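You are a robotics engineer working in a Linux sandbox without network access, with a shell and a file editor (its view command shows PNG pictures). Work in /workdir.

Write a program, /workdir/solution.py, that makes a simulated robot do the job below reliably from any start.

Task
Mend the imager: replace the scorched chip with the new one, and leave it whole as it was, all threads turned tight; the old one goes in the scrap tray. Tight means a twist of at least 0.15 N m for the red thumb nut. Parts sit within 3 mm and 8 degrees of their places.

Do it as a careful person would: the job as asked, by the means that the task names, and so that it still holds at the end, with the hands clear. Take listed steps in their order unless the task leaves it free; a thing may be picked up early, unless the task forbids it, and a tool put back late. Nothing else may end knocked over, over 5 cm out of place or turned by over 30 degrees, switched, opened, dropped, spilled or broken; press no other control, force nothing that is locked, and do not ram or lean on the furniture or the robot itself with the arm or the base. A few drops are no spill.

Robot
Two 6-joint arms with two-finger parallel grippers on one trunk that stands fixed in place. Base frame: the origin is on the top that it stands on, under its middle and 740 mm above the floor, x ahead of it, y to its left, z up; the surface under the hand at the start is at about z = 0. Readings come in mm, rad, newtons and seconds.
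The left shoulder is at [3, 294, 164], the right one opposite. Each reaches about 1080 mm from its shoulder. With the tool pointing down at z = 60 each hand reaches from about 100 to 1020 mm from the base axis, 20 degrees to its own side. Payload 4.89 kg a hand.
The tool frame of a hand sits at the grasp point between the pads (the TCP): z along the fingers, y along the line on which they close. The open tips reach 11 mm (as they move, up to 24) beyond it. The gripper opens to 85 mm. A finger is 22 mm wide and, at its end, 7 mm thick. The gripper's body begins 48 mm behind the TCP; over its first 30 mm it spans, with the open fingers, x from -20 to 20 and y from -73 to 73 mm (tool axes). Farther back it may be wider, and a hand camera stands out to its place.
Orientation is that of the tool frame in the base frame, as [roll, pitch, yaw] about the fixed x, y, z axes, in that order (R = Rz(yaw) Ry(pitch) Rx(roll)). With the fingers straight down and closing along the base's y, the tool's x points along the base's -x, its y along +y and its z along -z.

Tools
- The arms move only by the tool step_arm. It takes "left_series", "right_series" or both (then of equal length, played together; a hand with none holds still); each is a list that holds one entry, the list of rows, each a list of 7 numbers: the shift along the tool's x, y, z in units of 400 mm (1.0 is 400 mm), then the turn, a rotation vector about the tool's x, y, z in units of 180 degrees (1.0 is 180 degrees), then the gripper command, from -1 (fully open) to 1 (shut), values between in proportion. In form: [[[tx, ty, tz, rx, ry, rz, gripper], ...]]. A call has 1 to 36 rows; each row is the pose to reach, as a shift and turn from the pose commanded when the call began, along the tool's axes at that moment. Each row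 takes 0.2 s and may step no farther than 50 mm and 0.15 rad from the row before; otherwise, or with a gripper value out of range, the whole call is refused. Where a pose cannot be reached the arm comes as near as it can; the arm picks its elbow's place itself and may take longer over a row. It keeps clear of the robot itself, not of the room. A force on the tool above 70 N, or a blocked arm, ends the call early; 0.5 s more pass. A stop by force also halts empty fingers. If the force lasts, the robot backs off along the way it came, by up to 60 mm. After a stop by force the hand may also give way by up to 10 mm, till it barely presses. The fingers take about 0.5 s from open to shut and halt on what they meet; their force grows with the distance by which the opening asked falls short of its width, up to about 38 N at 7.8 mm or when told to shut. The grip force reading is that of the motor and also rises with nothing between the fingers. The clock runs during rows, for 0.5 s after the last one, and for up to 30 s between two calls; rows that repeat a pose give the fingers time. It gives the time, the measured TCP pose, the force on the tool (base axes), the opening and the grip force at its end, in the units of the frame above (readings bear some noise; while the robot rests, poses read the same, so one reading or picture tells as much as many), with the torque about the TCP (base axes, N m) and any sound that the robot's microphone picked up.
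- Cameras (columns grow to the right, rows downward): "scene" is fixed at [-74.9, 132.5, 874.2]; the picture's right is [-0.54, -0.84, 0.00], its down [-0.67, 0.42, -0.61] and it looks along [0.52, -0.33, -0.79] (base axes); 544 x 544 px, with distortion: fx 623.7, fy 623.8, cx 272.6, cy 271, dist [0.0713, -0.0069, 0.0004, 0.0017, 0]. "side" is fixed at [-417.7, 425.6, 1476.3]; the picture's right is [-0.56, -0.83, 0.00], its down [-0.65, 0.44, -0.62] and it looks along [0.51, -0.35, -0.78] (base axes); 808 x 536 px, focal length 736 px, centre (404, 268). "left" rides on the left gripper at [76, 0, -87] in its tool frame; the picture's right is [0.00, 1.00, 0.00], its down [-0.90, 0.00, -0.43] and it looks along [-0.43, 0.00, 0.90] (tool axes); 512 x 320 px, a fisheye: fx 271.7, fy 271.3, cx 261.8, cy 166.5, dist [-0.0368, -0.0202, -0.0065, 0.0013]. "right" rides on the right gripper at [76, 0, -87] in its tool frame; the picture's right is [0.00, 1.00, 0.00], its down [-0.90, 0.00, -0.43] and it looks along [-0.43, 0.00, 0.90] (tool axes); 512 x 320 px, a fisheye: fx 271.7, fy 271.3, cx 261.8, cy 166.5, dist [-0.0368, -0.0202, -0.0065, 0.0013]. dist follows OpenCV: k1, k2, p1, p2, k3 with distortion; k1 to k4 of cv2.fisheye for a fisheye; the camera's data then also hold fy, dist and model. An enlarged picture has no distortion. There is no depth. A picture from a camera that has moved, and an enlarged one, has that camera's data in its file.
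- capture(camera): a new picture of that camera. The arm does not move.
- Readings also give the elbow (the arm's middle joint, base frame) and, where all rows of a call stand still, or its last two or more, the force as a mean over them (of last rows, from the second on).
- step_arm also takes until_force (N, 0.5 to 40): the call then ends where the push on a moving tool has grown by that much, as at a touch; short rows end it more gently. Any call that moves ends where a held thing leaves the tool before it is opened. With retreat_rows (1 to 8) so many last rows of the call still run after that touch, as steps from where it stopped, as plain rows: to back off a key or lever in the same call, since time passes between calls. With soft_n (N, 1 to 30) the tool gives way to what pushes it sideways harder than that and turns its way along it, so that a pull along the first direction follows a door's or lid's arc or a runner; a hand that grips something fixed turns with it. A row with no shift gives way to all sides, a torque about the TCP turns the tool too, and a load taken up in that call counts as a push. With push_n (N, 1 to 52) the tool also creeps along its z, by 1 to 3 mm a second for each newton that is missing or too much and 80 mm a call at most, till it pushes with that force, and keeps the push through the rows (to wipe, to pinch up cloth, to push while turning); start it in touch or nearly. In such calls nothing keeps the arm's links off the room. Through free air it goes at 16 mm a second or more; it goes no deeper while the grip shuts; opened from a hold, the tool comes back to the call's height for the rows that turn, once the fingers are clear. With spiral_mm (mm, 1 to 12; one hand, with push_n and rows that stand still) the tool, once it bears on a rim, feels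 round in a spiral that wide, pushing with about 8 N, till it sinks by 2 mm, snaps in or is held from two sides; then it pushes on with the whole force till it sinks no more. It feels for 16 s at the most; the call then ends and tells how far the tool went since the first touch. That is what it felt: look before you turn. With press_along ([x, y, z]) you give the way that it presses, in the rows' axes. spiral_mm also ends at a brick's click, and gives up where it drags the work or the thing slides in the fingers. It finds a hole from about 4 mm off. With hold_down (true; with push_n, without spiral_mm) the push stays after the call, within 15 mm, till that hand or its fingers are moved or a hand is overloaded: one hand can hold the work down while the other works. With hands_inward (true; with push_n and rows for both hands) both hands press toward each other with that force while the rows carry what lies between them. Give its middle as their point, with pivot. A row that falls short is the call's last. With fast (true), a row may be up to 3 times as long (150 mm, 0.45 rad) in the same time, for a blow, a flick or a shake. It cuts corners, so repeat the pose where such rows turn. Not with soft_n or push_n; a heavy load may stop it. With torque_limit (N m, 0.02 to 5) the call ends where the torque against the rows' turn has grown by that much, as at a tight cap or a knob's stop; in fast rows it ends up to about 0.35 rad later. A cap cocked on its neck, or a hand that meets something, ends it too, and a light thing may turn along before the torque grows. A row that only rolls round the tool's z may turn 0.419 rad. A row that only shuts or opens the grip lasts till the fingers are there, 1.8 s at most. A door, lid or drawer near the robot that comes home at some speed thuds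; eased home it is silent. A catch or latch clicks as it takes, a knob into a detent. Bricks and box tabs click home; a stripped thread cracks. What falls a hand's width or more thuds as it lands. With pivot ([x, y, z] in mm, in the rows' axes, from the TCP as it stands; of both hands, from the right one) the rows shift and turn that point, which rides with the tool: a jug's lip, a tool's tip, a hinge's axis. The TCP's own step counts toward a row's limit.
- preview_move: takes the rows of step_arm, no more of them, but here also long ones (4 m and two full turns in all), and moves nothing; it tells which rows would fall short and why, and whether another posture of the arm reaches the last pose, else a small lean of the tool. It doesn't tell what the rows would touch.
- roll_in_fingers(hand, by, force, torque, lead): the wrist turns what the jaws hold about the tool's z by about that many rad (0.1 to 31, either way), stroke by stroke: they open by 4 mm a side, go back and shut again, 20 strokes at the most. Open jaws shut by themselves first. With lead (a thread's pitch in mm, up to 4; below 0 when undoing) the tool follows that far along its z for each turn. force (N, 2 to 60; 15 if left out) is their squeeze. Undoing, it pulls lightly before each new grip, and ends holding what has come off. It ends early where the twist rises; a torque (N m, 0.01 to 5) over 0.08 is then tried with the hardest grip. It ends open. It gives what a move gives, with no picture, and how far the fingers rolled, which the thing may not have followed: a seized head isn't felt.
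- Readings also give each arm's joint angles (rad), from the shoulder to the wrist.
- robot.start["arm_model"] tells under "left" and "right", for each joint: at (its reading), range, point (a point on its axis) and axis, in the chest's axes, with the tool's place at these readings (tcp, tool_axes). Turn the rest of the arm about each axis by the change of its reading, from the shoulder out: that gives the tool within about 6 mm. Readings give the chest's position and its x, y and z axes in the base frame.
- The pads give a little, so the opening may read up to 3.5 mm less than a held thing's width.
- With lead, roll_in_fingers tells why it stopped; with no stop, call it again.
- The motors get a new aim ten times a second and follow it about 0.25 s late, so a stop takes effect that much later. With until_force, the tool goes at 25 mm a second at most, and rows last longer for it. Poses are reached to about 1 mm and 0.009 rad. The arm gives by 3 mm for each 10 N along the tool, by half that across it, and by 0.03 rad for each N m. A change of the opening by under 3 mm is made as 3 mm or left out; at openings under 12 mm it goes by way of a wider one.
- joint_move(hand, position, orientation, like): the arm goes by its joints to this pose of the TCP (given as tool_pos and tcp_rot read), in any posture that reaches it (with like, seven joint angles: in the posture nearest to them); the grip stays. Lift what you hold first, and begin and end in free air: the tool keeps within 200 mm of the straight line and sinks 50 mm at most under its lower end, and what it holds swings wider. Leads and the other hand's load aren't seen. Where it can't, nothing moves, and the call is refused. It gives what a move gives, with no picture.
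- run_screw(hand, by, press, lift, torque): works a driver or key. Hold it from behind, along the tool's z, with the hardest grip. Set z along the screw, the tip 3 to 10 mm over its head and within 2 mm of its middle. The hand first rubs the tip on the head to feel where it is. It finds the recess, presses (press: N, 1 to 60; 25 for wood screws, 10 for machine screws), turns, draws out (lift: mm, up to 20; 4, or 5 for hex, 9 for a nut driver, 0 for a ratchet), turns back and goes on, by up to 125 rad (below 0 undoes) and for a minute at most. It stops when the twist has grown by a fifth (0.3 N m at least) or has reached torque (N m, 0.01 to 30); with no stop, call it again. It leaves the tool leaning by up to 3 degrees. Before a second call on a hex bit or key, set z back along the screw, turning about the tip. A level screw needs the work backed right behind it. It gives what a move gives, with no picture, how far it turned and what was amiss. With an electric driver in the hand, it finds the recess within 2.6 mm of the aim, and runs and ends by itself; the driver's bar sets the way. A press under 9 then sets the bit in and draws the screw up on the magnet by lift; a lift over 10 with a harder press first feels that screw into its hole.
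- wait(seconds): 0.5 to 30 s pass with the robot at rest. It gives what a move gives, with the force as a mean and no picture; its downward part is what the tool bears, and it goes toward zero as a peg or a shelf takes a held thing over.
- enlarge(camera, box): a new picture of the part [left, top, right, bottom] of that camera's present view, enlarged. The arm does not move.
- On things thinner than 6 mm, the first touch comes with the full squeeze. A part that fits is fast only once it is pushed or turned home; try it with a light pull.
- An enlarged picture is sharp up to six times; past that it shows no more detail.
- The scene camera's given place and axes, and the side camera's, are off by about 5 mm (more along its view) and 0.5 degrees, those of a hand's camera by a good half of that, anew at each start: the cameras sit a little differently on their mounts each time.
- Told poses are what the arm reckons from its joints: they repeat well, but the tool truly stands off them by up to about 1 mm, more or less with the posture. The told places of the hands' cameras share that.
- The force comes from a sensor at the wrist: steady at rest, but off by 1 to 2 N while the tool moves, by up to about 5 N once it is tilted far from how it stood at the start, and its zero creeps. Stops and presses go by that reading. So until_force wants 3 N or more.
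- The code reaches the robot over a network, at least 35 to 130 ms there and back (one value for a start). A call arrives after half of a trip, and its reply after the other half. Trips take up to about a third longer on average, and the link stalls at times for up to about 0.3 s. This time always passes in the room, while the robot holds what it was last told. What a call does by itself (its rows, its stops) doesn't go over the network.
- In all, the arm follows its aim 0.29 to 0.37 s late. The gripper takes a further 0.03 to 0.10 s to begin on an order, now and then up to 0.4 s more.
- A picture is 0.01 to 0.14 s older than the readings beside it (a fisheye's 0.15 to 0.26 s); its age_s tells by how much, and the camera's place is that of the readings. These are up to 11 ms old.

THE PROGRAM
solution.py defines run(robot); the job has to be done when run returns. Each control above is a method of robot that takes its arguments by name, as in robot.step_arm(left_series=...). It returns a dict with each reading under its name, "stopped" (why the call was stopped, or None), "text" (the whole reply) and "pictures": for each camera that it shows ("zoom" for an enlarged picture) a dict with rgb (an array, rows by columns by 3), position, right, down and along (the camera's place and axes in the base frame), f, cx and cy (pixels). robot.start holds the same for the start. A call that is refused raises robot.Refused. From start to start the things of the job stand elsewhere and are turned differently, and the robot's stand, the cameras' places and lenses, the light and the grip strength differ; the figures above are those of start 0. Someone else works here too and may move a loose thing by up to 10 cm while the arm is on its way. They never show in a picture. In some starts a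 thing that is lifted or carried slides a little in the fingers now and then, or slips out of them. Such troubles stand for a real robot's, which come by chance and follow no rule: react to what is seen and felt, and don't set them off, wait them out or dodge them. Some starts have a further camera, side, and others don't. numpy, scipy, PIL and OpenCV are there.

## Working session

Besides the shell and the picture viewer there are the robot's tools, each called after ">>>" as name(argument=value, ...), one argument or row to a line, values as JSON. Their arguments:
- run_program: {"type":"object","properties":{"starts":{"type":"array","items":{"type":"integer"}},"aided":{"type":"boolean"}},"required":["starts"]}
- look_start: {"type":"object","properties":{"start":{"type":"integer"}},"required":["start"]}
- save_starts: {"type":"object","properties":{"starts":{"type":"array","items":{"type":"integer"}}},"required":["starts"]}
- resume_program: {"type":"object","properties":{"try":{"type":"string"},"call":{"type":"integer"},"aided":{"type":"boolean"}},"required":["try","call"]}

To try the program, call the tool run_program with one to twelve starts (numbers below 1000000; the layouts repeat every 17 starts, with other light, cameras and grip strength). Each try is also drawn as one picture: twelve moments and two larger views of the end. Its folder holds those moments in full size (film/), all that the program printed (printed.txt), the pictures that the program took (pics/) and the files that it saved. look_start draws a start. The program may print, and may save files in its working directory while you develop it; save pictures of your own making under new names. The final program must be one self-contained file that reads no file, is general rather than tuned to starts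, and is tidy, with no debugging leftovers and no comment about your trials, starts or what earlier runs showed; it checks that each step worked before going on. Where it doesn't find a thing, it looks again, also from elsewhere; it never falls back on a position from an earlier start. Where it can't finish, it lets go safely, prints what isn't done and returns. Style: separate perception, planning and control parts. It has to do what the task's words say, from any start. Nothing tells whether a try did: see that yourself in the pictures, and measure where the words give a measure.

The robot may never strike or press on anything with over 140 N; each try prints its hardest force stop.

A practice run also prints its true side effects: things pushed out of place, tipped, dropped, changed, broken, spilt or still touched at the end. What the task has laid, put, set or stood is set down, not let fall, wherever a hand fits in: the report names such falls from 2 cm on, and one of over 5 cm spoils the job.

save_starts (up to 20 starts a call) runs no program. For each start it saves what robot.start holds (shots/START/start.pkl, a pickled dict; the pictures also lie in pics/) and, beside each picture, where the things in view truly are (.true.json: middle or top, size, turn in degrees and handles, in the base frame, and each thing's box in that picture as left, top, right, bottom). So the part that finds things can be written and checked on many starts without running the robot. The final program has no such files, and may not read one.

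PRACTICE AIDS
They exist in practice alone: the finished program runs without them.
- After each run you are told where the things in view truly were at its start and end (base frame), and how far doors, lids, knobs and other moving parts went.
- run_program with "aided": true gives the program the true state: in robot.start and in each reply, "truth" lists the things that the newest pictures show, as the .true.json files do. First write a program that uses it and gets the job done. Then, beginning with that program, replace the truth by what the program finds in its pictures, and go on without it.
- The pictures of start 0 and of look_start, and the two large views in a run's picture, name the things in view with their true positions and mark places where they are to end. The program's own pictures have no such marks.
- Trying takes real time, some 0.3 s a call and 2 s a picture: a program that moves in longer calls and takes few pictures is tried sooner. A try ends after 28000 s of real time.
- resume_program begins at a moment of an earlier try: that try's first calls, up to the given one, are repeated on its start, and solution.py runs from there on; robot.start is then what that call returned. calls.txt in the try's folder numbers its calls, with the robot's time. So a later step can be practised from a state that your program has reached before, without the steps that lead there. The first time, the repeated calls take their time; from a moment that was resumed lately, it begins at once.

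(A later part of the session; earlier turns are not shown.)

>>> run_program(
  starts=[1010,316,330,305,334,1004,224,314],
  aided=true,
)

```text
start 1010: the program ran to its end; ended at 1138 s after 668 calls; force stops 0; side effects: none; picture: runs/046_start1010/film.png
truly, at the start (base frame, mm): new chip middle [254.0, -403.0, 5.0], turned 146.0 degrees; chip driver board middle [242.0, -182.0, 76.0], turned -45.0 degrees; backing plate middle [242.0, -182.0, 76.0], turned -45.0 degrees; finned chip cooler middle [242.0, -182.0, 90.0], turned -45.0 degrees; red thumb nut middle [216.0, -156.0, 101.0], turned -45.0 degrees; red thumb nut middle [268.0, -209.0, 101.0], turned -45.0 degrees; scrap tray top [387.0, -264.0, 4.0], turned -32.0 degrees; imager leaflet middle [377.0, 33.0, 133.0], turned -46.0 degrees; chip carrier middle [346.0, -382.0, 6.0], turned -45.0 degrees; scrap tray middle [387.0, -264.0, 13.0], turned -32.0 degrees
truly, at the end (base frame, mm): new chip middle [242.0, -183.0, 57.0], turned 135.0 degrees; chip driver board middle [242.0, -182.0, 77.0], turned -45.0 degrees; backing plate middle [242.0, -182.0, 76.0], turned -45.0 degrees; finned chip cooler middle [242.0, -182.0, 90.0], turned -46.0 degrees; red thumb nut middle [216.0, -156.0, 101.0], turned 101.0 degrees; red thumb nut middle [268.0, -209.0, 101.0], turned 49.0 degrees; scorched chip middle [387.0, -264.0, 9.0], turned -2.0 degrees; scrap tray top [387.0, -264.0, 4.0], turned -32.0 degrees; imager leaflet middle [377.0, 33.0, 133.0], turned -46.0 degrees; scrap tray middle [387.0, -264.0, 13.0], turned -32.0 degrees; chip carrier middle [346.0, -382.0, 6.0], turned -45.0 degrees
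The imager is mended.

start 316: the program ran to its end; ended at 1661 s after 970 calls; force stops 0; side effects: none; picture: runs/046_start316/film.png
truly, at the start (base frame, mm): new chip middle [114.0, -267.0, 5.0], turned 64.0 degrees; chip driver board middle [171.0, -112.0, 76.0], turned -45.0 degrees; backing plate middle [171.0, -112.0, 76.0], turned -45.0 degrees; finned chip cooler middle [171.0, -112.0, 90.0], turned -45.0 degrees; red thumb nut middle [145.0, -86.0, 101.0], turned -45.0 degrees; red thumb nut middle [197.0, -138.0, 101.0], turned -45.0 degrees; scorched chip middle [171.0, -112.0, 57.0], turned -45.0 degrees; scrap tray top [378.0, -237.0, 4.0], turned -45.0 degrees; imager leaflet middle [422.0, 23.0, 133.0], turned -35.0 degrees; scrap tray middle [378.0, -237.0, 13.0], turned -45.0 degrees
truly, at the end (base frame, mm): new chip middle [171.0, -112.0, 57.0], turned 135.0 degrees; chip driver board middle [171.0, -112.0, 77.0], turned -46.0 degrees; backing plate middle [171.0, -111.0, 76.0], turned -45.0 degrees; finned chip cooler middle [171.0, -112.0, 90.0], turned -45.0 degrees; red thumb nut middle [145.0, -86.0, 101.0], turned 60.0 degrees; red thumb nut middle [197.0, -138.0, 101.0], turned 72.0 degrees; scorched chip middle [378.0, -237.0, 9.0], turned -165.0 degrees; scrap tray top [379.0, -237.0, 4.0], turned -45.0 degrees; imager leaflet middle [422.0, 23.0, 133.0], turned -35.0 degrees; chip carrier middle [276.0, -311.0, 6.0], turned -45.0 degrees; scrap tray middle [379.0, -237.0, 13.0], turned -45.0 degrees
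thumb nut: the part slipped out of the fingers; trying again
The imager is mended.

start 330: the program ran to its end; ended at 1226 s after 704 calls; force stops 0; side effects: none; picture: runs/046_start330/film.png
truly, at the start (base frame, mm): new chip middle [254.0, -403.0, 5.0], turned 146.0 degrees; chip driver board middle [242.0, -182.0, 76.0], turned -45.0 degrees; backing plate middle [242.0, -182.0, 76.0], turned -45.0 degrees; finned chip cooler middle [242.0, -182.0, 90.0], turned -45.0 degrees; red thumb nut middle [216.0, -156.0, 101.0], turned -45.0 degrees; red thumb nut middle [268.0, -209.0, 101.0], turned -45.0 degrees; scrap tray top [387.0, -264.0, 4.0], turned -32.0 degrees; imager leaflet middle [377.0, 33.0, 133.0], turned -46.0 degrees; scrap tray middle [387.0, -264.0, 13.0], turned -32.0 degrees; chip carrier middle [346.0, -382.0, 6.0], turned -45.0 degrees
truly, at the end (base frame, mm): new chip middle [242.0, -183.0, 57.0], turned 135.0 degrees; chip driver board middle [241.0, -182.0, 77.0], turned -44.0 degrees; backing plate middle [242.0, -182.0, 76.0], turned -45.0 degrees; finned chip cooler middle [242.0, -182.0, 90.0], turned -45.0 degrees; red thumb nut middle [216.0, -156.0, 101.0], turned 124.0 degrees; red thumb nut middle [268.0, -209.0, 101.0], turned 99.0 degrees; scorched chip middle [387.0, -264.0, 9.0], turned -2.0 degrees; scrap tray top [387.0, -264.0, 4.0], turned -32.0 degrees; imager leaflet middle [377.0, 33.0, 133.0], turned -46.0 degrees; scrap tray middle [387.0, -264.0, 13.0], turned -32.0 degrees; chip carrier middle [346.0, -382.0, 6.0], turned -45.0 degrees
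contact frame: the fingers did not close on the part; trying again
The imager is mended.

start 305: the program ran to its end; ended at 1236 s after 681 calls; force stops 0; side effects: none; picture: runs/046_start305/film.png
truly, at the start (base frame, mm): new chip middle [436.0, -447.0, 5.0], turned 3.0 degrees; chip driver board middle [242.0, -182.0, 76.0], turned -45.0 degrees; backing plate middle [242.0, -182.0, 76.0], turned -45.0 degrees; finned chip cooler middle [242.0, -182.0, 90.0], turned -45.0 degrees; red thumb nut middle [216.0, -156.0, 101.0], turned -45.0 degrees; red thumb nut middle [268.0, -209.0, 101.0], turned -45.0 degrees; scorched chip middle [242.0, -182.0, 57.0], turned -45.0 degrees; scrap tray top [449.0, -308.0, 4.0], turned -45.0 degrees; imager leaflet middle [329.0, 14.0, 133.0], turned -57.0 degrees; chip carrier middle [346.0, -382.0, 6.0], turned -45.0 degrees; scrap tray middle [449.0, -308.0, 13.0], turned -45.0 degrees
truly, at the end (base frame, mm): new chip middle [242.0, -183.0, 57.0], turned -45.0 degrees; chip driver board middle [242.0, -182.0, 77.0], turned -45.0 degrees; backing plate middle [242.0, -182.0, 76.0], turned -45.0 degrees; finned chip cooler middle [243.0, -182.0, 90.0], turned -45.0 degrees; red thumb nut middle [216.0, -156.0, 101.0], turned 92.0 degrees; red thumb nut middle [268.0, -209.0, 101.0], turned -2.0 degrees; scorched chip middle [450.0, -309.0, 9.0], turned -15.0 degrees; scrap tray top [449.0, -308.0, 4.0], turned -45.0 degrees; imager leaflet middle [329.0, 14.0, 133.0], turned -57.0 degrees; chip carrier middle [346.0, -382.0, 6.0], turned -45.0 degrees; scrap tray middle [449.0, -308.0, 13.0], turned -45.0 degrees
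backing plate: the fingers did not close on the part; trying again
The imager is mended.

start 334: the program ran to its end; ended at 1198 s after 646 calls; force stops 0; side effects: none; picture: runs/046_start334/film.png
truly, at the start (base frame, mm): new chip middle [411.0, -457.0, 5.0], turned 115.0 degrees; chip driver board middle [242.0, -182.0, 76.0], turned -45.0 degrees; backing plate middle [242.0, -182.0, 76.0], turned -45.0 degrees; finned chip cooler middle [242.0, -182.0, 90.0], turned -45.0 degrees; red thumb nut middle [216.0, -156.0, 101.0], turned -45.0 degrees; red thumb nut middle [268.0, -209.0, 101.0], turned -45.0 degrees; scrap tray top [449.0, -308.0, 4.0], turned -45.0 degrees; imager leaflet middle [302.0, 49.0, 133.0], turned -51.0 degrees; chip carrier middle [346.0, -382.0, 6.0], turned -45.0 degrees
truly, at the end (base frame, mm): new chip middle [242.0, -183.0, 57.0], turned 135.0 degrees; chip driver board middle [243.0, -182.0, 77.0], turned -45.0 degrees; backing plate middle [242.0, -182.0, 76.0], turned -45.0 degrees; finned chip cooler middle [242.0, -182.0, 90.0], turned -45.0 degrees; red thumb nut middle [216.0, -156.0, 101.0], turned 122.0 degrees; red thumb nut middle [268.0, -209.0, 101.0], turned 53.0 degrees; scorched chip middle [450.0, -308.0, 9.0], turned -15.0 degrees; scrap tray top [449.0, -308.0, 4.0], turned -45.0 degrees; imager leaflet middle [302.0, 49.0, 133.0], turned -51.0 degrees; chip carrier middle [346.0, -382.0, 6.0], turned -45.0 degrees; scrap tray middle [449.0, -308.0, 13.0], turned -45.0 degrees
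The imager is mended.

start 1004: the program ran to its end; ended at 1176 s after 656 calls; force stops 0; side effects: none; picture: runs/046_start1004/film.png
truly, at the start (base frame, mm): new chip middle [344.0, -358.0, 5.0], turned -83.0 degrees; chip driver board middle [171.0, -112.0, 76.0], turned -45.0 degrees; backing plate middle [171.0, -112.0, 76.0], turned -45.0 degrees; finned chip cooler middle [171.0, -112.0, 90.0], turned -45.0 degrees; red thumb nut middle [145.0, -86.0, 101.0], turned -45.0 degrees; red thumb nut middle [197.0, -138.0, 101.0], turned -45.0 degrees; scrap tray top [378.0, -237.0, 4.0], turned -45.0 degrees; imager leaflet middle [363.0, 44.0, 133.0], turned -52.0 degrees; chip carrier middle [276.0, -311.0, 6.0], turned -45.0 degrees; scrap tray middle [378.0, -237.0, 13.0], turned -45.0 degrees
truly, at the end (base frame, mm): new chip middle [171.0, -112.0, 57.0], turned 135.0 degrees; chip driver board middle [172.0, -112.0, 77.0], turned -45.0 degrees; backing plate middle [172.0, -112.0, 76.0], turned -45.0 degrees; finned chip cooler middle [171.0, -111.0, 90.0], turned -45.0 degrees; red thumb nut middle [145.0, -86.0, 101.0], turned 102.0 degrees; red thumb nut middle [197.0, -138.0, 101.0], turned 58.0 degrees; scorched chip middle [378.0, -237.0, 9.0], turned -165.0 degrees; scrap tray top [378.0, -237.0, 4.0], turned -45.0 degrees; imager leaflet middle [363.0, 44.0, 133.0], turned -52.0 degrees; chip carrier middle [276.0, -311.0, 6.0], turned -45.0 degrees; scrap tray middle [378.0, -237.0, 13.0], turned -45.0 degrees
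The imager is mended.

start 224: the program ran to its end; ended at 1186 s after 672 calls; force stops 0; side effects: none; picture: runs/046_start224/film.png
truly, at the start (base frame, mm): new chip middle [174.0, -108.0, 10.0], turned 105.0 degrees; chip driver board middle [242.0, -182.0, 76.0], turned -45.0 degrees; backing plate middle [242.0, -182.0, 76.0], turned -45.0 degrees; finned chip cooler middle [242.0, -182.0, 90.0], turned -45.0 degrees; red thumb nut middle [216.0, -156.0, 101.0], turned -45.0 degrees; red thumb nut middle [268.0, -209.0, 101.0], turned -45.0 degrees; scorched chip middle [242.0, -182.0, 57.0], turned -45.0 degrees; scrap tray top [449.0, -308.0, 4.0], turned -45.0 degrees; imager leaflet middle [360.0, 95.0, 133.0], turned -37.0 degrees; scrap tray middle [449.0, -308.0, 13.0], turned -45.0 degrees; chip carrier middle [346.0, -382.0, 6.0], turned -45.0 degrees
truly, at the end (base frame, mm): new chip middle [242.0, -182.0, 57.0], turned -44.0 degrees; chip driver board middle [242.0, -183.0, 77.0], turned -45.0 degrees; backing plate middle [242.0, -182.0, 76.0], turned -46.0 degrees; finned chip cooler middle [242.0, -183.0, 90.0], turned -45.0 degrees; red thumb nut middle [216.0, -156.0, 101.0], turned 99.0 degrees; red thumb nut middle [268.0, -209.0, 101.0], turned 60.0 degrees; scorched chip middle [448.0, -307.0, 9.0], turned -15.0 degrees; scrap tray top [449.0, -308.0, 4.0], turned -45.0 degrees; imager leaflet middle [360.0, 95.0, 133.0], turned -37.0 degrees; chip carrier middle [346.0, -382.0, 6.0], turned -45.0 degrees; scrap tray middle [449.0, -308.0, 13.0], turned -45.0 degrees
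The imager is mended.

start 314: the program ran to its end; ended at 1178 s after 657 calls; force stops 0; side effects: none; picture: runs/046_start314/film.png
truly, at the start (base frame, mm): new chip middle [123.0, -272.0, 5.0], turned 160.0 degrees; chip driver board middle [206.0, -147.0, 76.0], turned -45.0 degrees; backing plate middle [206.0, -147.0, 76.0], turned -45.0 degrees; finned chip cooler middle [206.0, -147.0, 90.0], turned -45.0 degrees; red thumb nut middle [180.0, -121.0, 101.0], turned -45.0 degrees; red thumb nut middle [233.0, -173.0, 101.0], turned -45.0 degrees; scrap tray top [414.0, -272.0, 4.0], turned -45.0 degrees; imager leaflet middle [443.0, 13.0, 133.0], turned -59.0 degrees; scrap tray middle [414.0, -272.0, 13.0], turned -45.0 degrees
truly, at the end (base frame, mm): new chip middle [207.0, -147.0, 57.0], turned 135.0 degrees; chip driver board middle [206.0, -147.0, 77.0], turned -45.0 degrees; backing plate middle [207.0, -147.0, 76.0], turned -45.0 degrees; finned chip cooler middle [207.0, -147.0, 90.0], turned -45.0 degrees; red thumb nut middle [180.0, -121.0, 101.0], turned 122.0 degrees; red thumb nut middle [233.0, -173.0, 101.0], turned 93.0 degrees; scorched chip middle [413.0, -273.0, 9.0], turned 15.0 degrees; scrap tray top [414.0, -272.0, 4.0], turned -45.0 degrees; imager leaflet middle [443.0, 13.0, 133.0], turned -59.0 degrees; chip carrier middle [311.0, -347.0, 6.0], turned -45.0 degrees; scrap tray middle [414.0, -272.0, 13.0], turned -45.0 degrees
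cooler: the fingers did not close on the part; trying again
The imager is mended.
```

```bash
cd /workdir && for d in runs/046*; do echo "$d pads: $(grep pad_ripple $d/log.txt | awk '{printf "%s ", $4}') | min hand $(grep find_in_hand $d/log.txt | grep -o ' m [0-9.]*' | sort | head -3 | tr -d 'm\n') | min examine $(grep 'examine ->' $d/log.txt | grep -o ' m [0-9.]*' | sort | head -3 | tr -d 'm\n')"; done; grep -n -E "left the tool|==" runs/046_start316/log.txt | cut -c1-140
```

```text
runs/046_start1004 pads: 41.99 1.90  | min hand   0.54  0.62  0.62 | min examine   0.75  0.75  0.76
runs/046_start1010 pads: 30.40 1.90  | min hand   0.59  0.59  0.60 | min examine   0.72  0.73  0.74
runs/046_start224 pads: 39.94 1.90  | min hand   0.59  0.59  0.62 | min examine   0.75  0.76  0.77
runs/046_start305 pads: 33.59 1.90  | min hand   0.55  0.59  0.60 | min examine   0.38  0.40  0.73
runs/046_start314 pads: 21.41 1.90  | min hand   0.55  0.58  0.60 | min examine   0.71  0.72  0.73
runs/046_start316 pads: 14.98 1.90  | min hand   0.53  0.55  0.59 | min examine   0.19  0.26  0.52
runs/046_start330 pads: 31.21 1.90 27.47 1.90  | min hand   0.56  0.57  0.60 | min examine   0.72  0.74  0.74
runs/046_start334 pads: 43.72 1.90  | min hand   0.54  0.62  0.67 | min examine   0.74  0.75  0.79
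1:   0.0 == 0 look over the table call 0
14:  81.5 == 1 take off the thumb nut call 42
21: 198.4 == 2 take off the thumb nut call 101
29: 321.2 == 3 take off the cooler call 165
36: 353.7 == 4 take off the backing plate call 187
45: 404.1 == 5 take off the driver board call 215
54: 450.4 == 6 take off the contact frame call 240
61: 490.8 == 7 put the scorched chip in the scrap tray call 262
70: 534.8 == 8 fit the new chip call 293
89: 607.6 == 9 fit the contact frame call 339
100: 668.3 == 10 fit the driver board call 365
109: 705.1 == 11 fit the backing plate call 387
138: 838.8 == 12 fit the cooler call 473
149: 879.2 == 13 screw on the thumb nut call 496
161: 992.5 == 14 screw on the thumb nut call 571
167:1017.8  # 585 STOP stopped in row 6 (right hand): the held thing left the tool; the comma [227.3, -116.9, 164.6] gap 0.0 F [0.8, 0.4, 0.
262:1526.6 == 15 turn the thumb nuts tight call 888
```

```bash
cd /workdir && ls && sed -n 161,262p runs/046_start316/log.txt | grep -v "preview no" | cut -c1-175
```

```text
build.sh
dev
mont.py
pics
runs
shots
solution.py
src
start0
tab.py
 992.5 == 14 screw on the thumb nut call 571
 994.9 examine -> thumb nut w116 [297.1 -167.4 0.0 yaw -165 tilt 0.0] m 0.75 err [0.1 0.6 0. ] T yaw -42.0 tilt 0 
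1002.9 look_past -> w117 wall 217 
1002.9 choose_grasp -> (0, 0, 27) play 16 clash -21.0 turn 0.0 tool [297.1 -167.4 45.6 yaw -165 tilt 0.0v] q7 0.2 
1013.1  find_in_hand -> w118 m 0.55 d [ 0.3 -0.3 -0.5] [-0.002  0.012  0.   ] err [-0.1 -0.3  0.1] T yaw -43.0 tilt 0 
1016.1 choose_target -> [145.2 -85.4 90.0 yaw -135 tilt 0.0] True tool [145.0 -85.1 135.1 yaw -135 tilt 0.7v] 
1017.8  # 585 STOP stopped in row 6 (right hand): the held thing left the tool; the comma [227.3, -116.9, 164.6] gap 0.0 F [0.8, 0.4, 0.4] 
1017.8  put !! the part slipped out of the fingers
1026.0  search -> thumb nut w[119, 120] [207.6 -139.8 100.6 yaw 104 tilt 25.3] 0.26 
1034.2  search -> thumb nut w[119, 120, 121] [183.8 -121.6 116.4 yaw 8 tilt 81.4] 0.26 
1034.2 examine -> thumb nut w121 [183.8 -121.6 116.4 yaw 8 tilt 81.4] m 0.26 err [-2.3  5.  16.7] T yaw 158.0 tilt 0 
1045.5 search -> thumb nut w[122, 123, 124] [339.5 -167.7 4.8 yaw 139 tilt 79.3] 0.50 
1053.8  search -> thumb nut w[125, 126] [338.1 -166.8 7.8 yaw 140 tilt 80.9] 0.61 
1059.0  search -> thumb nut w[125, 126, 127] [337.8 -166.4 6.4 yaw 144 tilt 78.6] 0.55 
1059.0 examine -> thumb nut w127 [337.8 -166.4 6.4 yaw 144 tilt 78.6] m 0.55 err [-0.1 -0.3 -0.4] T yaw -61.0 tilt 80 
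1067.2  search -> thumb nut w[128, 129] [191.1 -144.5 101.6 yaw -16 tilt 22.5] 0.21 
1072.4  search -> thumb nut w[128, 129, 130] [202.4 -128.1 99.9 yaw 124 tilt 31.1] 0.19 
1072.4 examine -> thumb nut w130 [202.4 -128.1 99.9 yaw 124 tilt 31.1] m 0.19 err [ 0.4  3.4 11.6] T yaw 158.0 tilt 0 
1095.0 search -> thumb nut w[131, 132, 133, 134] [338.8 -167.0 7.0 yaw -97 tilt 79.6] 0.48 
1104.1  search -> thumb nut w[135, 136] [338.6 -167.0 7.5 yaw -175 tilt 80.7] 0.64 
1108.8  search -> thumb nut w[135, 136, 137] [338.9 -167.1 6.9 yaw -140 tilt 80.8] 0.59 
1108.8 examine -> thumb nut w137 [338.9 -167.1 6.9 yaw -140 tilt 80.8] m 0.59 err [ 0.6 -0.7 -0.6] T yaw -61.0 tilt 80 
1108.8 look_past -> w137 wall 207 
1112.2 examine -> scrap tray w138 [379.2 -237.2 -0.0 yaw -45 tilt 0.0] m 0.80 err [ 0.2 -0.2 -0.5] T yaw -45.0 tilt 0 
1112.2 choose_grasp -> (0, 0, 27) play 16 clash 5.7 turn 0.5 tool [309.8 -173.9 32.0 yaw -138 tilt 28.3v] q7 -0.0 
1112.2 choose_drag -> [325.6 -175.7 38.1 yaw -142 tilt 0.0v] [318.5 -144.5 33.7 yaw -142 tilt 0.0v] 
1120.8 # 648 STOP stopped in row 8 (right hand): the force on the tool changed by as muc [325.6, -176.0, 45.9] gap 0.0 F [0.0, 0.6, 1.5] 
1124.0 # 649 STOP  [318.8, -145.0, 35.9] gap 0.0 F [0.1, 0.8, 0.4] 
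1131.2  search -> thumb nut w[139, 140] [339.0 -166.8 7.1 yaw 153 tilt 81.9] 0.59 
1139.3  search -> thumb nut w[139, 140, 141] [338.5 -166.1 6.7 yaw -62 tilt 81.4] 0.61 
1139.3 examine -> thumb nut w141 [338.5 -166.1 6.7 yaw -62 tilt 81.4] m 0.61 err [ 0.5 -0.1 -0.9] T yaw -60.0 tilt 80 
1146.5  search -> thumb nut w[142, 143] [338.6 -166.1 7.0 yaw -66 tilt 81.4] 0.59 
1151.7  search -> thumb nut w[142, 143, 144] [339.5 -166.9 7.3 yaw 134 tilt 82.6] 0.55 
1151.7 examine -> thumb nut w144 [339.5 -166.9 7.3 yaw 134 tilt 82.6] m 0.55 err [ 1.1 -0.5 -0.6] T yaw -60.0 tilt 80 
1163.0 search -> thumb nut w[145, 146, 147] [339.4 -166.7 7.0 yaw 121 tilt 82.9] 0.55 
1170.3  search -> thumb nut w[148, 149] [338.3 -166.3 7.2 yaw -141 tilt 80.4] 0.58 
1175.5  search -> thumb nut w[148, 149, 150] [338.8 -166.5 7.5 yaw -80 tilt 81.6] 0.56 
1175.5 examine -> thumb nut w150 [338.8 -166.5 7.5 yaw -80 tilt 81.6] m 0.56 err [ 0.6 -0.3 -0.1] T yaw -60.0 tilt 80 
1175.5 look_past -> w150 wall 207 
1178.6 examine -> scrap tray w151 [379.0 -236.9 -0.0 yaw -45 tilt 0.0] m 0.75 err [ 0.   0.1 -0.5] T yaw -45.0 tilt 0 
1178.6 choose_grasp -> (0, 0, 27) play 16 clash 7.3 turn 0.5 tool [310.2 -173.7 31.8 yaw -139 tilt 26.8v] q7 -0.0 
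1178.6 choose_drag -> [325.6 -175.3 38.5 yaw -159 tilt 0.0v] [305.7 -161.9 33.7 yaw -159 tilt 0.0v] 
1185.7 # 693 STOP stopped in row 8 (right hand): the force on the tool changed by as muc [325.6, -175.0, 46.0] gap 0.0 F [-0.2, 0.2, 1.0] 
1188.3 # 694 STOP  [305.5, -162.4, 42.7] gap 0.0 F [0.5, 1.6, 1.4] 
1195.5  search -> thumb nut w[152, 153] [329.7 -155.9 6.6 yaw -154 tilt 80.2] 0.56 
1203.4  search -> thumb nut w[152, 153, 154] [330.2 -156.5 6.9 yaw -86 tilt 80.3] 0.57 
1203.4 examine -> thumb nut w154 [330.2 -156.5 6.9 yaw -86 tilt 80.3] m 0.57 err [ 0.5 -0.1 -0.5] T yaw -44.0 tilt 80 
1203.4 look_past -> w154 wall 205 
1203.4 choose_grasp -> (0, 0, 27) play 7 clash 0.4 turn 0.5 tool [303.8 -167.1 32.6 yaw -139 tilt 27.6v] q7 -0.0 
1203.4 choose_drag -> [318.5 -167.1 38.2 yaw -157 tilt 0.0v] [346.1 -118.4 33.7 yaw -157 tilt 0.0v] 
1212.4 # 708 STOP stopped in row 8 (right hand): the force on the tool changed by as muc [318.4, -166.8, 45.9] gap 0.0 F [0.4, 0.4, 0.9] 
1216.6 # 709 STOP  [345.3, -119.9, 23.9] gap 0.0 F [-4.8, -4.4, 10.1] 
1224.0  search -> thumb nut w[155, 156] [330.1 -156.4 7.2 yaw -173 tilt 80.3] 0.57 
1232.2  search -> thumb nut w[155, 156, 157] [330.3 -156.6 6.7 yaw -147 tilt 80.2] 0.54 
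1232.2 examine -> thumb nut w157 [330.3 -156.6 6.7 yaw -147 tilt 80.2] m 0.54 err [ 0.5 -0.2 -0.6] T yaw -44.0 tilt 80 
1239.5  search -> thumb nut w[158, 159] [330.4 -156.8 7.0 yaw 147 tilt 81.5] 0.55 
1244.6  search -> thumb nut w[158, 159, 160] [330.2 -156.6 6.8 yaw -81 tilt 80.2] 0.56 
1244.6 examine -> thumb nut w160 [330.2 -156.6 6.8 yaw -81 tilt 80.2] m 0.56 err [ 0.5 -0.2 -0.5] T yaw -44.0 tilt 80 
1244.6 look_past -> w160 wall 205 
1244.6 choose_grasp -> (0, 0, 27) play 7 clash 0.4 turn 0.5 tool [303.8 -167.1 32.6 yaw -139 tilt 27.6v] q7 -0.0 
1244.6 choose_drag -> [318.5 -167.1 38.2 yaw -157 tilt 0.0v] [252.6 -219.3 33.7 yaw -157 tilt 0.0v] 
1253.4 # 732 STOP stopped in row 8 (right hand): the force on the tool changed by as muc [318.5, -167.1, 45.8] gap 0.0 F [0.1, -0.2, 1.7] 
1259.3 # 733 STOP  [255.1, -217.5, 24.2] gap 0.0 F [6.0, 6.9, 9.8] 
1267.0  search -> thumb nut w[161, 162] [297.8 -186.0 32.0 yaw -97 tilt 0.3v] 0.59 
1274.9  search -> thumb nut w[161, 162, 163] [297.8 -186.0 32.2 yaw 83 tilt 0.2v] 0.59 
1274.9 examine -> thumb nut w163 [297.8 -186.0 32.2 yaw 83 tilt 0.2v] m 0.59  
1282.2  search -> thumb nut w[164, 165] [297.6 -186.1 32.4 yaw 135 tilt 0.0v] 0.61 
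1287.4  search -> thumb nut w[164, 165, 166] [297.5 -186.0 32.2 yaw 16 tilt 0.2v] 0.62 
1287.4 examine -> thumb nut w166 [297.5 -186.0 32.2 yaw 16 tilt 0.2v] m 0.62  
1287.4 look_past -> w166 wall 232 
1287.4 choose_grasp -> (0, 0, 27) play 16 clash -2.1 turn 1.6 tool [297.7 -186.1 27.1 yaw 137 tilt 2.2v] q7 1.1 
1297.3  find_in_hand -> w167 m 0.65 d [ 0.3 -0.1 -0.3] [-0.002 -0.002 -0.   ] err [-0.2  0.5  0.6] T yaw -65.0 tilt 180 
1300.2 choose_target -> [352.0 -352.0 32.0 yaw 75 tilt 0.0v] False tool [352.5 -352.0 26.7 yaw 165 tilt 2.5v] 
1303.1  find_in_hand -> w168 m 0.65 d [-0.5 -0.3  1. ] [-0.001  0.008 -0.   ] err [ 0.5 -0.2 -0.6] T yaw -38.0 tilt 179 
1317.2  search -> thumb nut w[169, 170] [352.4 -351.9 31.7 yaw -132 tilt 0.2v] 0.57 
1325.2  search -> thumb nut w[169, 170, 171] [352.3 -351.9 31.9 yaw 120 tilt 0.2v] 0.57 
1325.2 examine -> thumb nut w171 [352.3 -351.9 31.9 yaw 120 tilt 0.2v] m 0.57 err [ 0.3  0.1 -0.1] T yaw -37.0 tilt 180 
1325.2 look_past -> w171 wall 245 
1325.2 choose_grasp -> (0, 0, 27) play 16 clash -0.3 turn 2.6 tool [356.3 -367.1 22.3 yaw 105 tilt 59.5v] q7 0.3 
1338.6  find_in_hand -> w172 m 0.61 d [1.2 0.  0.3] [-0.001  0.008 -0.001] err [0.1 0.3 0.6] T yaw -38.0 tilt 180 
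1341.6 choose_target -> [356.1 -367.2 7.3 yaw 179 tilt 80.2] False tool [354.1 -360.1 25.3 yaw -75 tilt 40.6v] 
1347.6  find_in_hand -> w173 m 0.70 d [-0.4 -0.   0.2] [ 0. -0.  0.] err [ 0.3 -0.4  0.3] T yaw -152.0 tilt 80 
1362.8  search -> thumb nut w[174, 175] [357.8 -367.2 6.9 yaw 172 tilt 80.3] 0.56 
1367.9  search -> thumb nut w[174, 175, 176] [357.6 -367.3 6.7 yaw 171 tilt 80.3] 0.61 
1367.9 examine -> thumb nut w176 [357.6 -367.3 6.7 yaw 171 tilt 80.3] m 0.61 err [ 0.1  0.1 -0.6] T yaw -145.0 tilt 80 
1367.9 look_past -> w176 wall 247 
1367.9 choose_grasp -> (0, 0, 27) play 16 clash -2.4 turn 2.6 tool [350.1 -334.0 31.2 yaw -77 tilt 40.2v] q7 -1.4 cpu 4.5
1385.8  find_in_hand -> w177 m 0.64 d [ 0.8 -0.2 -0.3] [ 0.002  0.009 -0.002] err [-0.1  0.2  0.1] T yaw -146.0 tilt 81 
1388.7 choose_target -> [258.0 -208.0 0.0 yaw 165 tilt 0.0] False tool [270.3 -220.6 37.9 yaw -45 tilt 40.6v] 
1392.7  find_in_hand -> w178 m 0.75 d [ 0.4 -0.  -0.1] [ 0.     0.004 -0.   ] err [ 1.4 -0.   0. ] T yaw -68.0 tilt 0 
1407.3 examine -> thumb nut w180 [257.1 -207.8 0.0 yaw 165 tilt 0.0] m 0.74 err [0.1 0.2 0. ] T yaw -68.0 tilt 0 
1407.3 look_past -> w180 wall 219 
1407.3 choose_grasp -> (0, 0, 27) play 16 clash -21.0 turn 0.5 tool [257.1 -207.8 45.6 yaw -165 tilt 0.0v] q7 0.1 
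1417.2  find_in_hand -> w181 m 0.60 d [-0.5  0.1  0. ] [-0.001  0.011  0.   ] err [ 0.2 -0.2  0.1] T yaw -68.0 tilt 0 
1420.3 choose_target -> [145.2 -85.4 90.0 yaw -165 tilt 0.0] True tool [144.8 -86.0 135.6 yaw -135 tilt 0.6v] 
1424.9  find_in_hand -> w182 m 0.53 d [-0.4 -0.3  0.8] [-0.001  0.009  0.   ] err [ 0.3 -0.1 -0.7] T yaw -37.0 tilt 0 
1428.3  fit -> [-0.1  0.1  1.2] 0.005 F [0.08, 0.67, 0.51] 
1432.5 examine -> thumb nut w183 [145.1 -85.6 89.3 yaw -165 tilt 0.4] m 0.75 err [ 0.2  0.5 -0.7] T yaw -36.0 tilt 0 
1445.3 gauge -> thumb nut [145.1 -85.6 89.6 yaw -165 tilt 0.4] err [ 0.1  0.5 -0.4] T yaw -36.0 tilt 0 
1516.7 examine -> thumb nut w187 [145.2 -85.5 85.2 yaw -165 tilt 0.4] m 0.75 err [ 0.3  0.4 -0.8] T yaw 128.0 tilt 0 
1526.6 gauge -> thumb nut [145.1 -85.4 85.9 yaw -165 tilt 0.2] err [ 0.   0.6 -0.1] T yaw 128.0 tilt 0 
1526.6 == 15 turn the thumb nuts tight call 888
```

```bash
cd /workdir && cat build.sh && wc -l src/* && cat src/80_job.py
```

```text
#!/bin/bash
# build.sh [extra dev files]: concatenate the sources into solution.py
cd /workdir; cat src/*.py "$@" > solution.py; python3 -m pyflakes solution.py 2>/dev/null; python3 -c "import ast;ast.parse(open('solution.py').read())"; wc -l solution.py
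   30 src/00_head.py
  167 src/10_geometry.py
  212 src/20_things.py
  124 src/30_view.py
   91 src/33_ground.py
  281 src/35_fit.py
  322 src/50_planning.py
  114 src/60_arm.py
  351 src/70_skills.py
  183 src/80_job.py
 1875 total
# --------------------------------------------------------------------------------------
# The job
# --------------------------------------------------------------------------------------

ATTEMPTS = 16


class Job:
    """The steps of the repair. Each is repeated until a look shows that it has worked."""

    def __init__(self, robot):
        self.arm, self.idle_arm, self.kit = Arm(robot, "right"), Arm(robot, "left"), Kit()
        self.ground = Ground(self.arm.wrist.base)
        self.planner = Planner(self.arm, self.kit, self.ground)
        self.scout = Scout(self.arm, self.kit, self.ground, self.planner)
        self.hand = Hand(self.arm, self.kit, self.ground, self.planner, self.scout)

    def steps(self):
        kit = self.kit
        return [("look over the table", self.prepare, ()),
                *((f"take off the {part.name}", self.take_off, (part,)) for part in [*kit.nuts, *kit.stack[::-1]]),
                ("put the scorched chip in the scrap tray", self.scrap, (kit.old_chip,)),
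                *((f"fit the {part.name}", self.refit, (part,)) for part in [kit.new_chip, *kit.stack]),
                *(("screw on the thumb nut", self.run_down, (nut,)) for nut in kit.nuts),
                ("turn the thumb nuts tight", self.fasten, ())]

    def prepare(self):
        with suppress(Mishap):
            self.idle_arm.fold_away()
        self.ground.bar(self.idle_arm.aim[:3, 3], 200)
        self.scout.take_stock()

    def on_table(self, part):
        return part.pose[2, 3] < 1.5 and part.pose[2, 2] > np.cos(0.1)

    def in_tray(self, part):
        return np.all(np.abs(apply(inv(self.kit.tray.pose), part.centre)) < (55, 40, 22))

    def touches_tray(self, part):
        outline = apply(inv(self.kit.tray.pose) @ part.pose, part.shape.outline)
        return np.all(np.abs(outline[:, :2]) < (73, 58), axis=1).any()

    def offset_from_seat(self, part):
        """How far a part is beside its seat, how far above it, and how much it is turned against it.

        The pictures tell little of how a narrow part is rolled; on the studs its height tells that.
        """
        seat = self.kit.seat_of(part)
        where = part.alike(part.pose, seat)
        beside = apply(where, part.shape.centre) - apply(seat, part.shape.centre)
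        turn = angle_between(where[:3, 0], seat[:3, 0]) if part in self.kit.stack else difference(where, seat)[1]
        return norm(beside[:2]), beside[2], turn

    def in_place(self, part):
        """Whether a part is in its seat; for a nut, whether it is on its stud."""
        beside, above, turn = self.offset_from_seat(part)
        if part.round:
            return beside < 3 and -2 < above < NUT_ON_STUD + 2 and turn < 0.2
        return beside < 2 and abs(above) < 1.3 and turn < 0.07

    @contextmanager
    def attempt(self, name):
        """Gets the hand ready for another go if what is done within goes wrong."""
        try:
            yield
        except Mishap as mishap:
            print(f"{name}: {mishap}; trying again")
            with suppress(Mishap):
                if isinstance(mishap, Cramped):
                    self.arm.make_room()
                self.hand.recover()

    def carry_out(self, name, step, things):
        for _ in range(4):
            with self.attempt(name):
                return step(*things)
        raise Failure("one step keeps going wrong")

    def bring(self, part, targets, arrived, watched=()):
        """Move a part to one of some targets, by way of the table where it has to be taken anew."""
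        spoilt = []
        for _ in range(ATTEMPTS):
            with self.attempt(part.name):
                if not self.hand.hold:
                    for thing in (*watched, part):
                        self.scout.locate(thing)
                    if arrived(part):
                        return
                    self.take(part, targets(part), spoilt)
                if self.hand.hold:
                    self.hand.put(self.planner.choose_target(self.hand.hold, targets(part)))
        raise Failure(f"the {part.name} could not be brought to its place")

    def take(self, part, targets, spoilt):
        """Take a part in the hand. One that is hemmed in is only dragged into the open for now."""
        seated = self.in_place(part)
        if seated and part.round:
            self.hand.unscrew(part)
            return
        if seated:
            part.pose = part.alike(self.kit.seat_of(part), part.pose)
        else:
            self.scout.look_past(part.centre)
            if self.touches_tray(part):
                self.scout.locate(self.kit.tray)
        hold = self.planner.choose_grasp(part, targets, spoilt)
        hemmed_in = not seated and (not hold or self.planner.hemmed_in(hold, spoilt))
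        if hemmed_in and (way := self.planner.choose_drag(part, spoilt)):
            spoilt.append(way[1])
            self.hand.drag(part, *way)
        elif hold:
            spoilt.append(hold.tool_for(part.pose))
            self.hand.pick(hold)
        else:
            raise Failure(f"there is no way to take hold of the {part.name} where it lies")

    def or_table(self, targets):
        return lambda part: targets(part) + self.planner.targets_on_table(part, cost=8)

    def take_off(self, part):
        self.bring(part, self.planner.targets_on_table, self.on_table)

    def scrap(self, part):
        self.bring(part, self.or_table(self.planner.targets_in_tray), self.in_tray, [self.kit.tray])

    def refit(self, part):
        self.bring(part, self.or_table(self.planner.targets_in_imager), self.in_place)

    def run_down(self, nut):
        """Put a nut on its stud and turn it down to just above the cooler; anew if its thread does not catch."""
        before = np.inf
        for _ in range(ATTEMPTS):
            self.refit(nut)
            self.scout.gauge(nut)
            gap = self.offset_from_seat(nut)[1]
            if gap < 1.4:
                return
            with self.attempt(nut.name):
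                if gap > max(before, NUT_ON_STUD) - 1:
                    before = np.inf
                    self.hand.unscrew(nut)
                else:
                    before = gap
                    self.hand.screw_down(nut, min(gap, NUT_ON_STUD - 0.5) - 0.8)
        raise Failure("a thumb nut does not go down its stud")

    def fasten(self):
        """Tighten the nuts in turn, since one alone would tip the stack, and see that all sits as it should."""
        for nut in self.kit.nuts:
            self.hand.screw_down(nut, max(self.offset_from_seat(nut)[1], 0) + 0.6)
        for nut in self.kit.nuts:
            self.hand.tighten(nut)
        for part in (self.kit.cooler, *self.kit.nuts):
            self.scout.gauge(part)
            if not self.in_place(part) or self.offset_from_seat(part)[1] > 1.3:
                raise Mishap(f"the {part.name} does not sit down")

    def withdraw(self):
        """Set down what is still held, and lift the hand clear."""
        self.hand.recover()
        if hold := self.hand.hold:
            try:
                self.hand.put(self.planner.choose_target(hold, self.planner.targets_on_table(hold.part)))
            except Mishap:
                self.arm.feel(raised(self.arm.aim, -self.arm.aim[2, 3]), 6)
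                self.hand.let_go(hold.grip)
        self.arm.rise_to(220)


def run(robot):
    job = Job(robot)
    steps = job.steps()
    try:
        while steps:
            job.carry_out(*steps[0])
            steps.pop(0)
        print("The imager is mended.")
    except Exception as trouble:  # whatever it is, the hand still has to let go safely
        print(f"Stopped: {trouble}. Not done: {'; '.join(name for name, _, _ in steps)}.")
    try:
        job.withdraw()
    except (Mishap, robot.Refused) as trouble:
        print(f"The hand could not be drawn clear: {trouble}")
```

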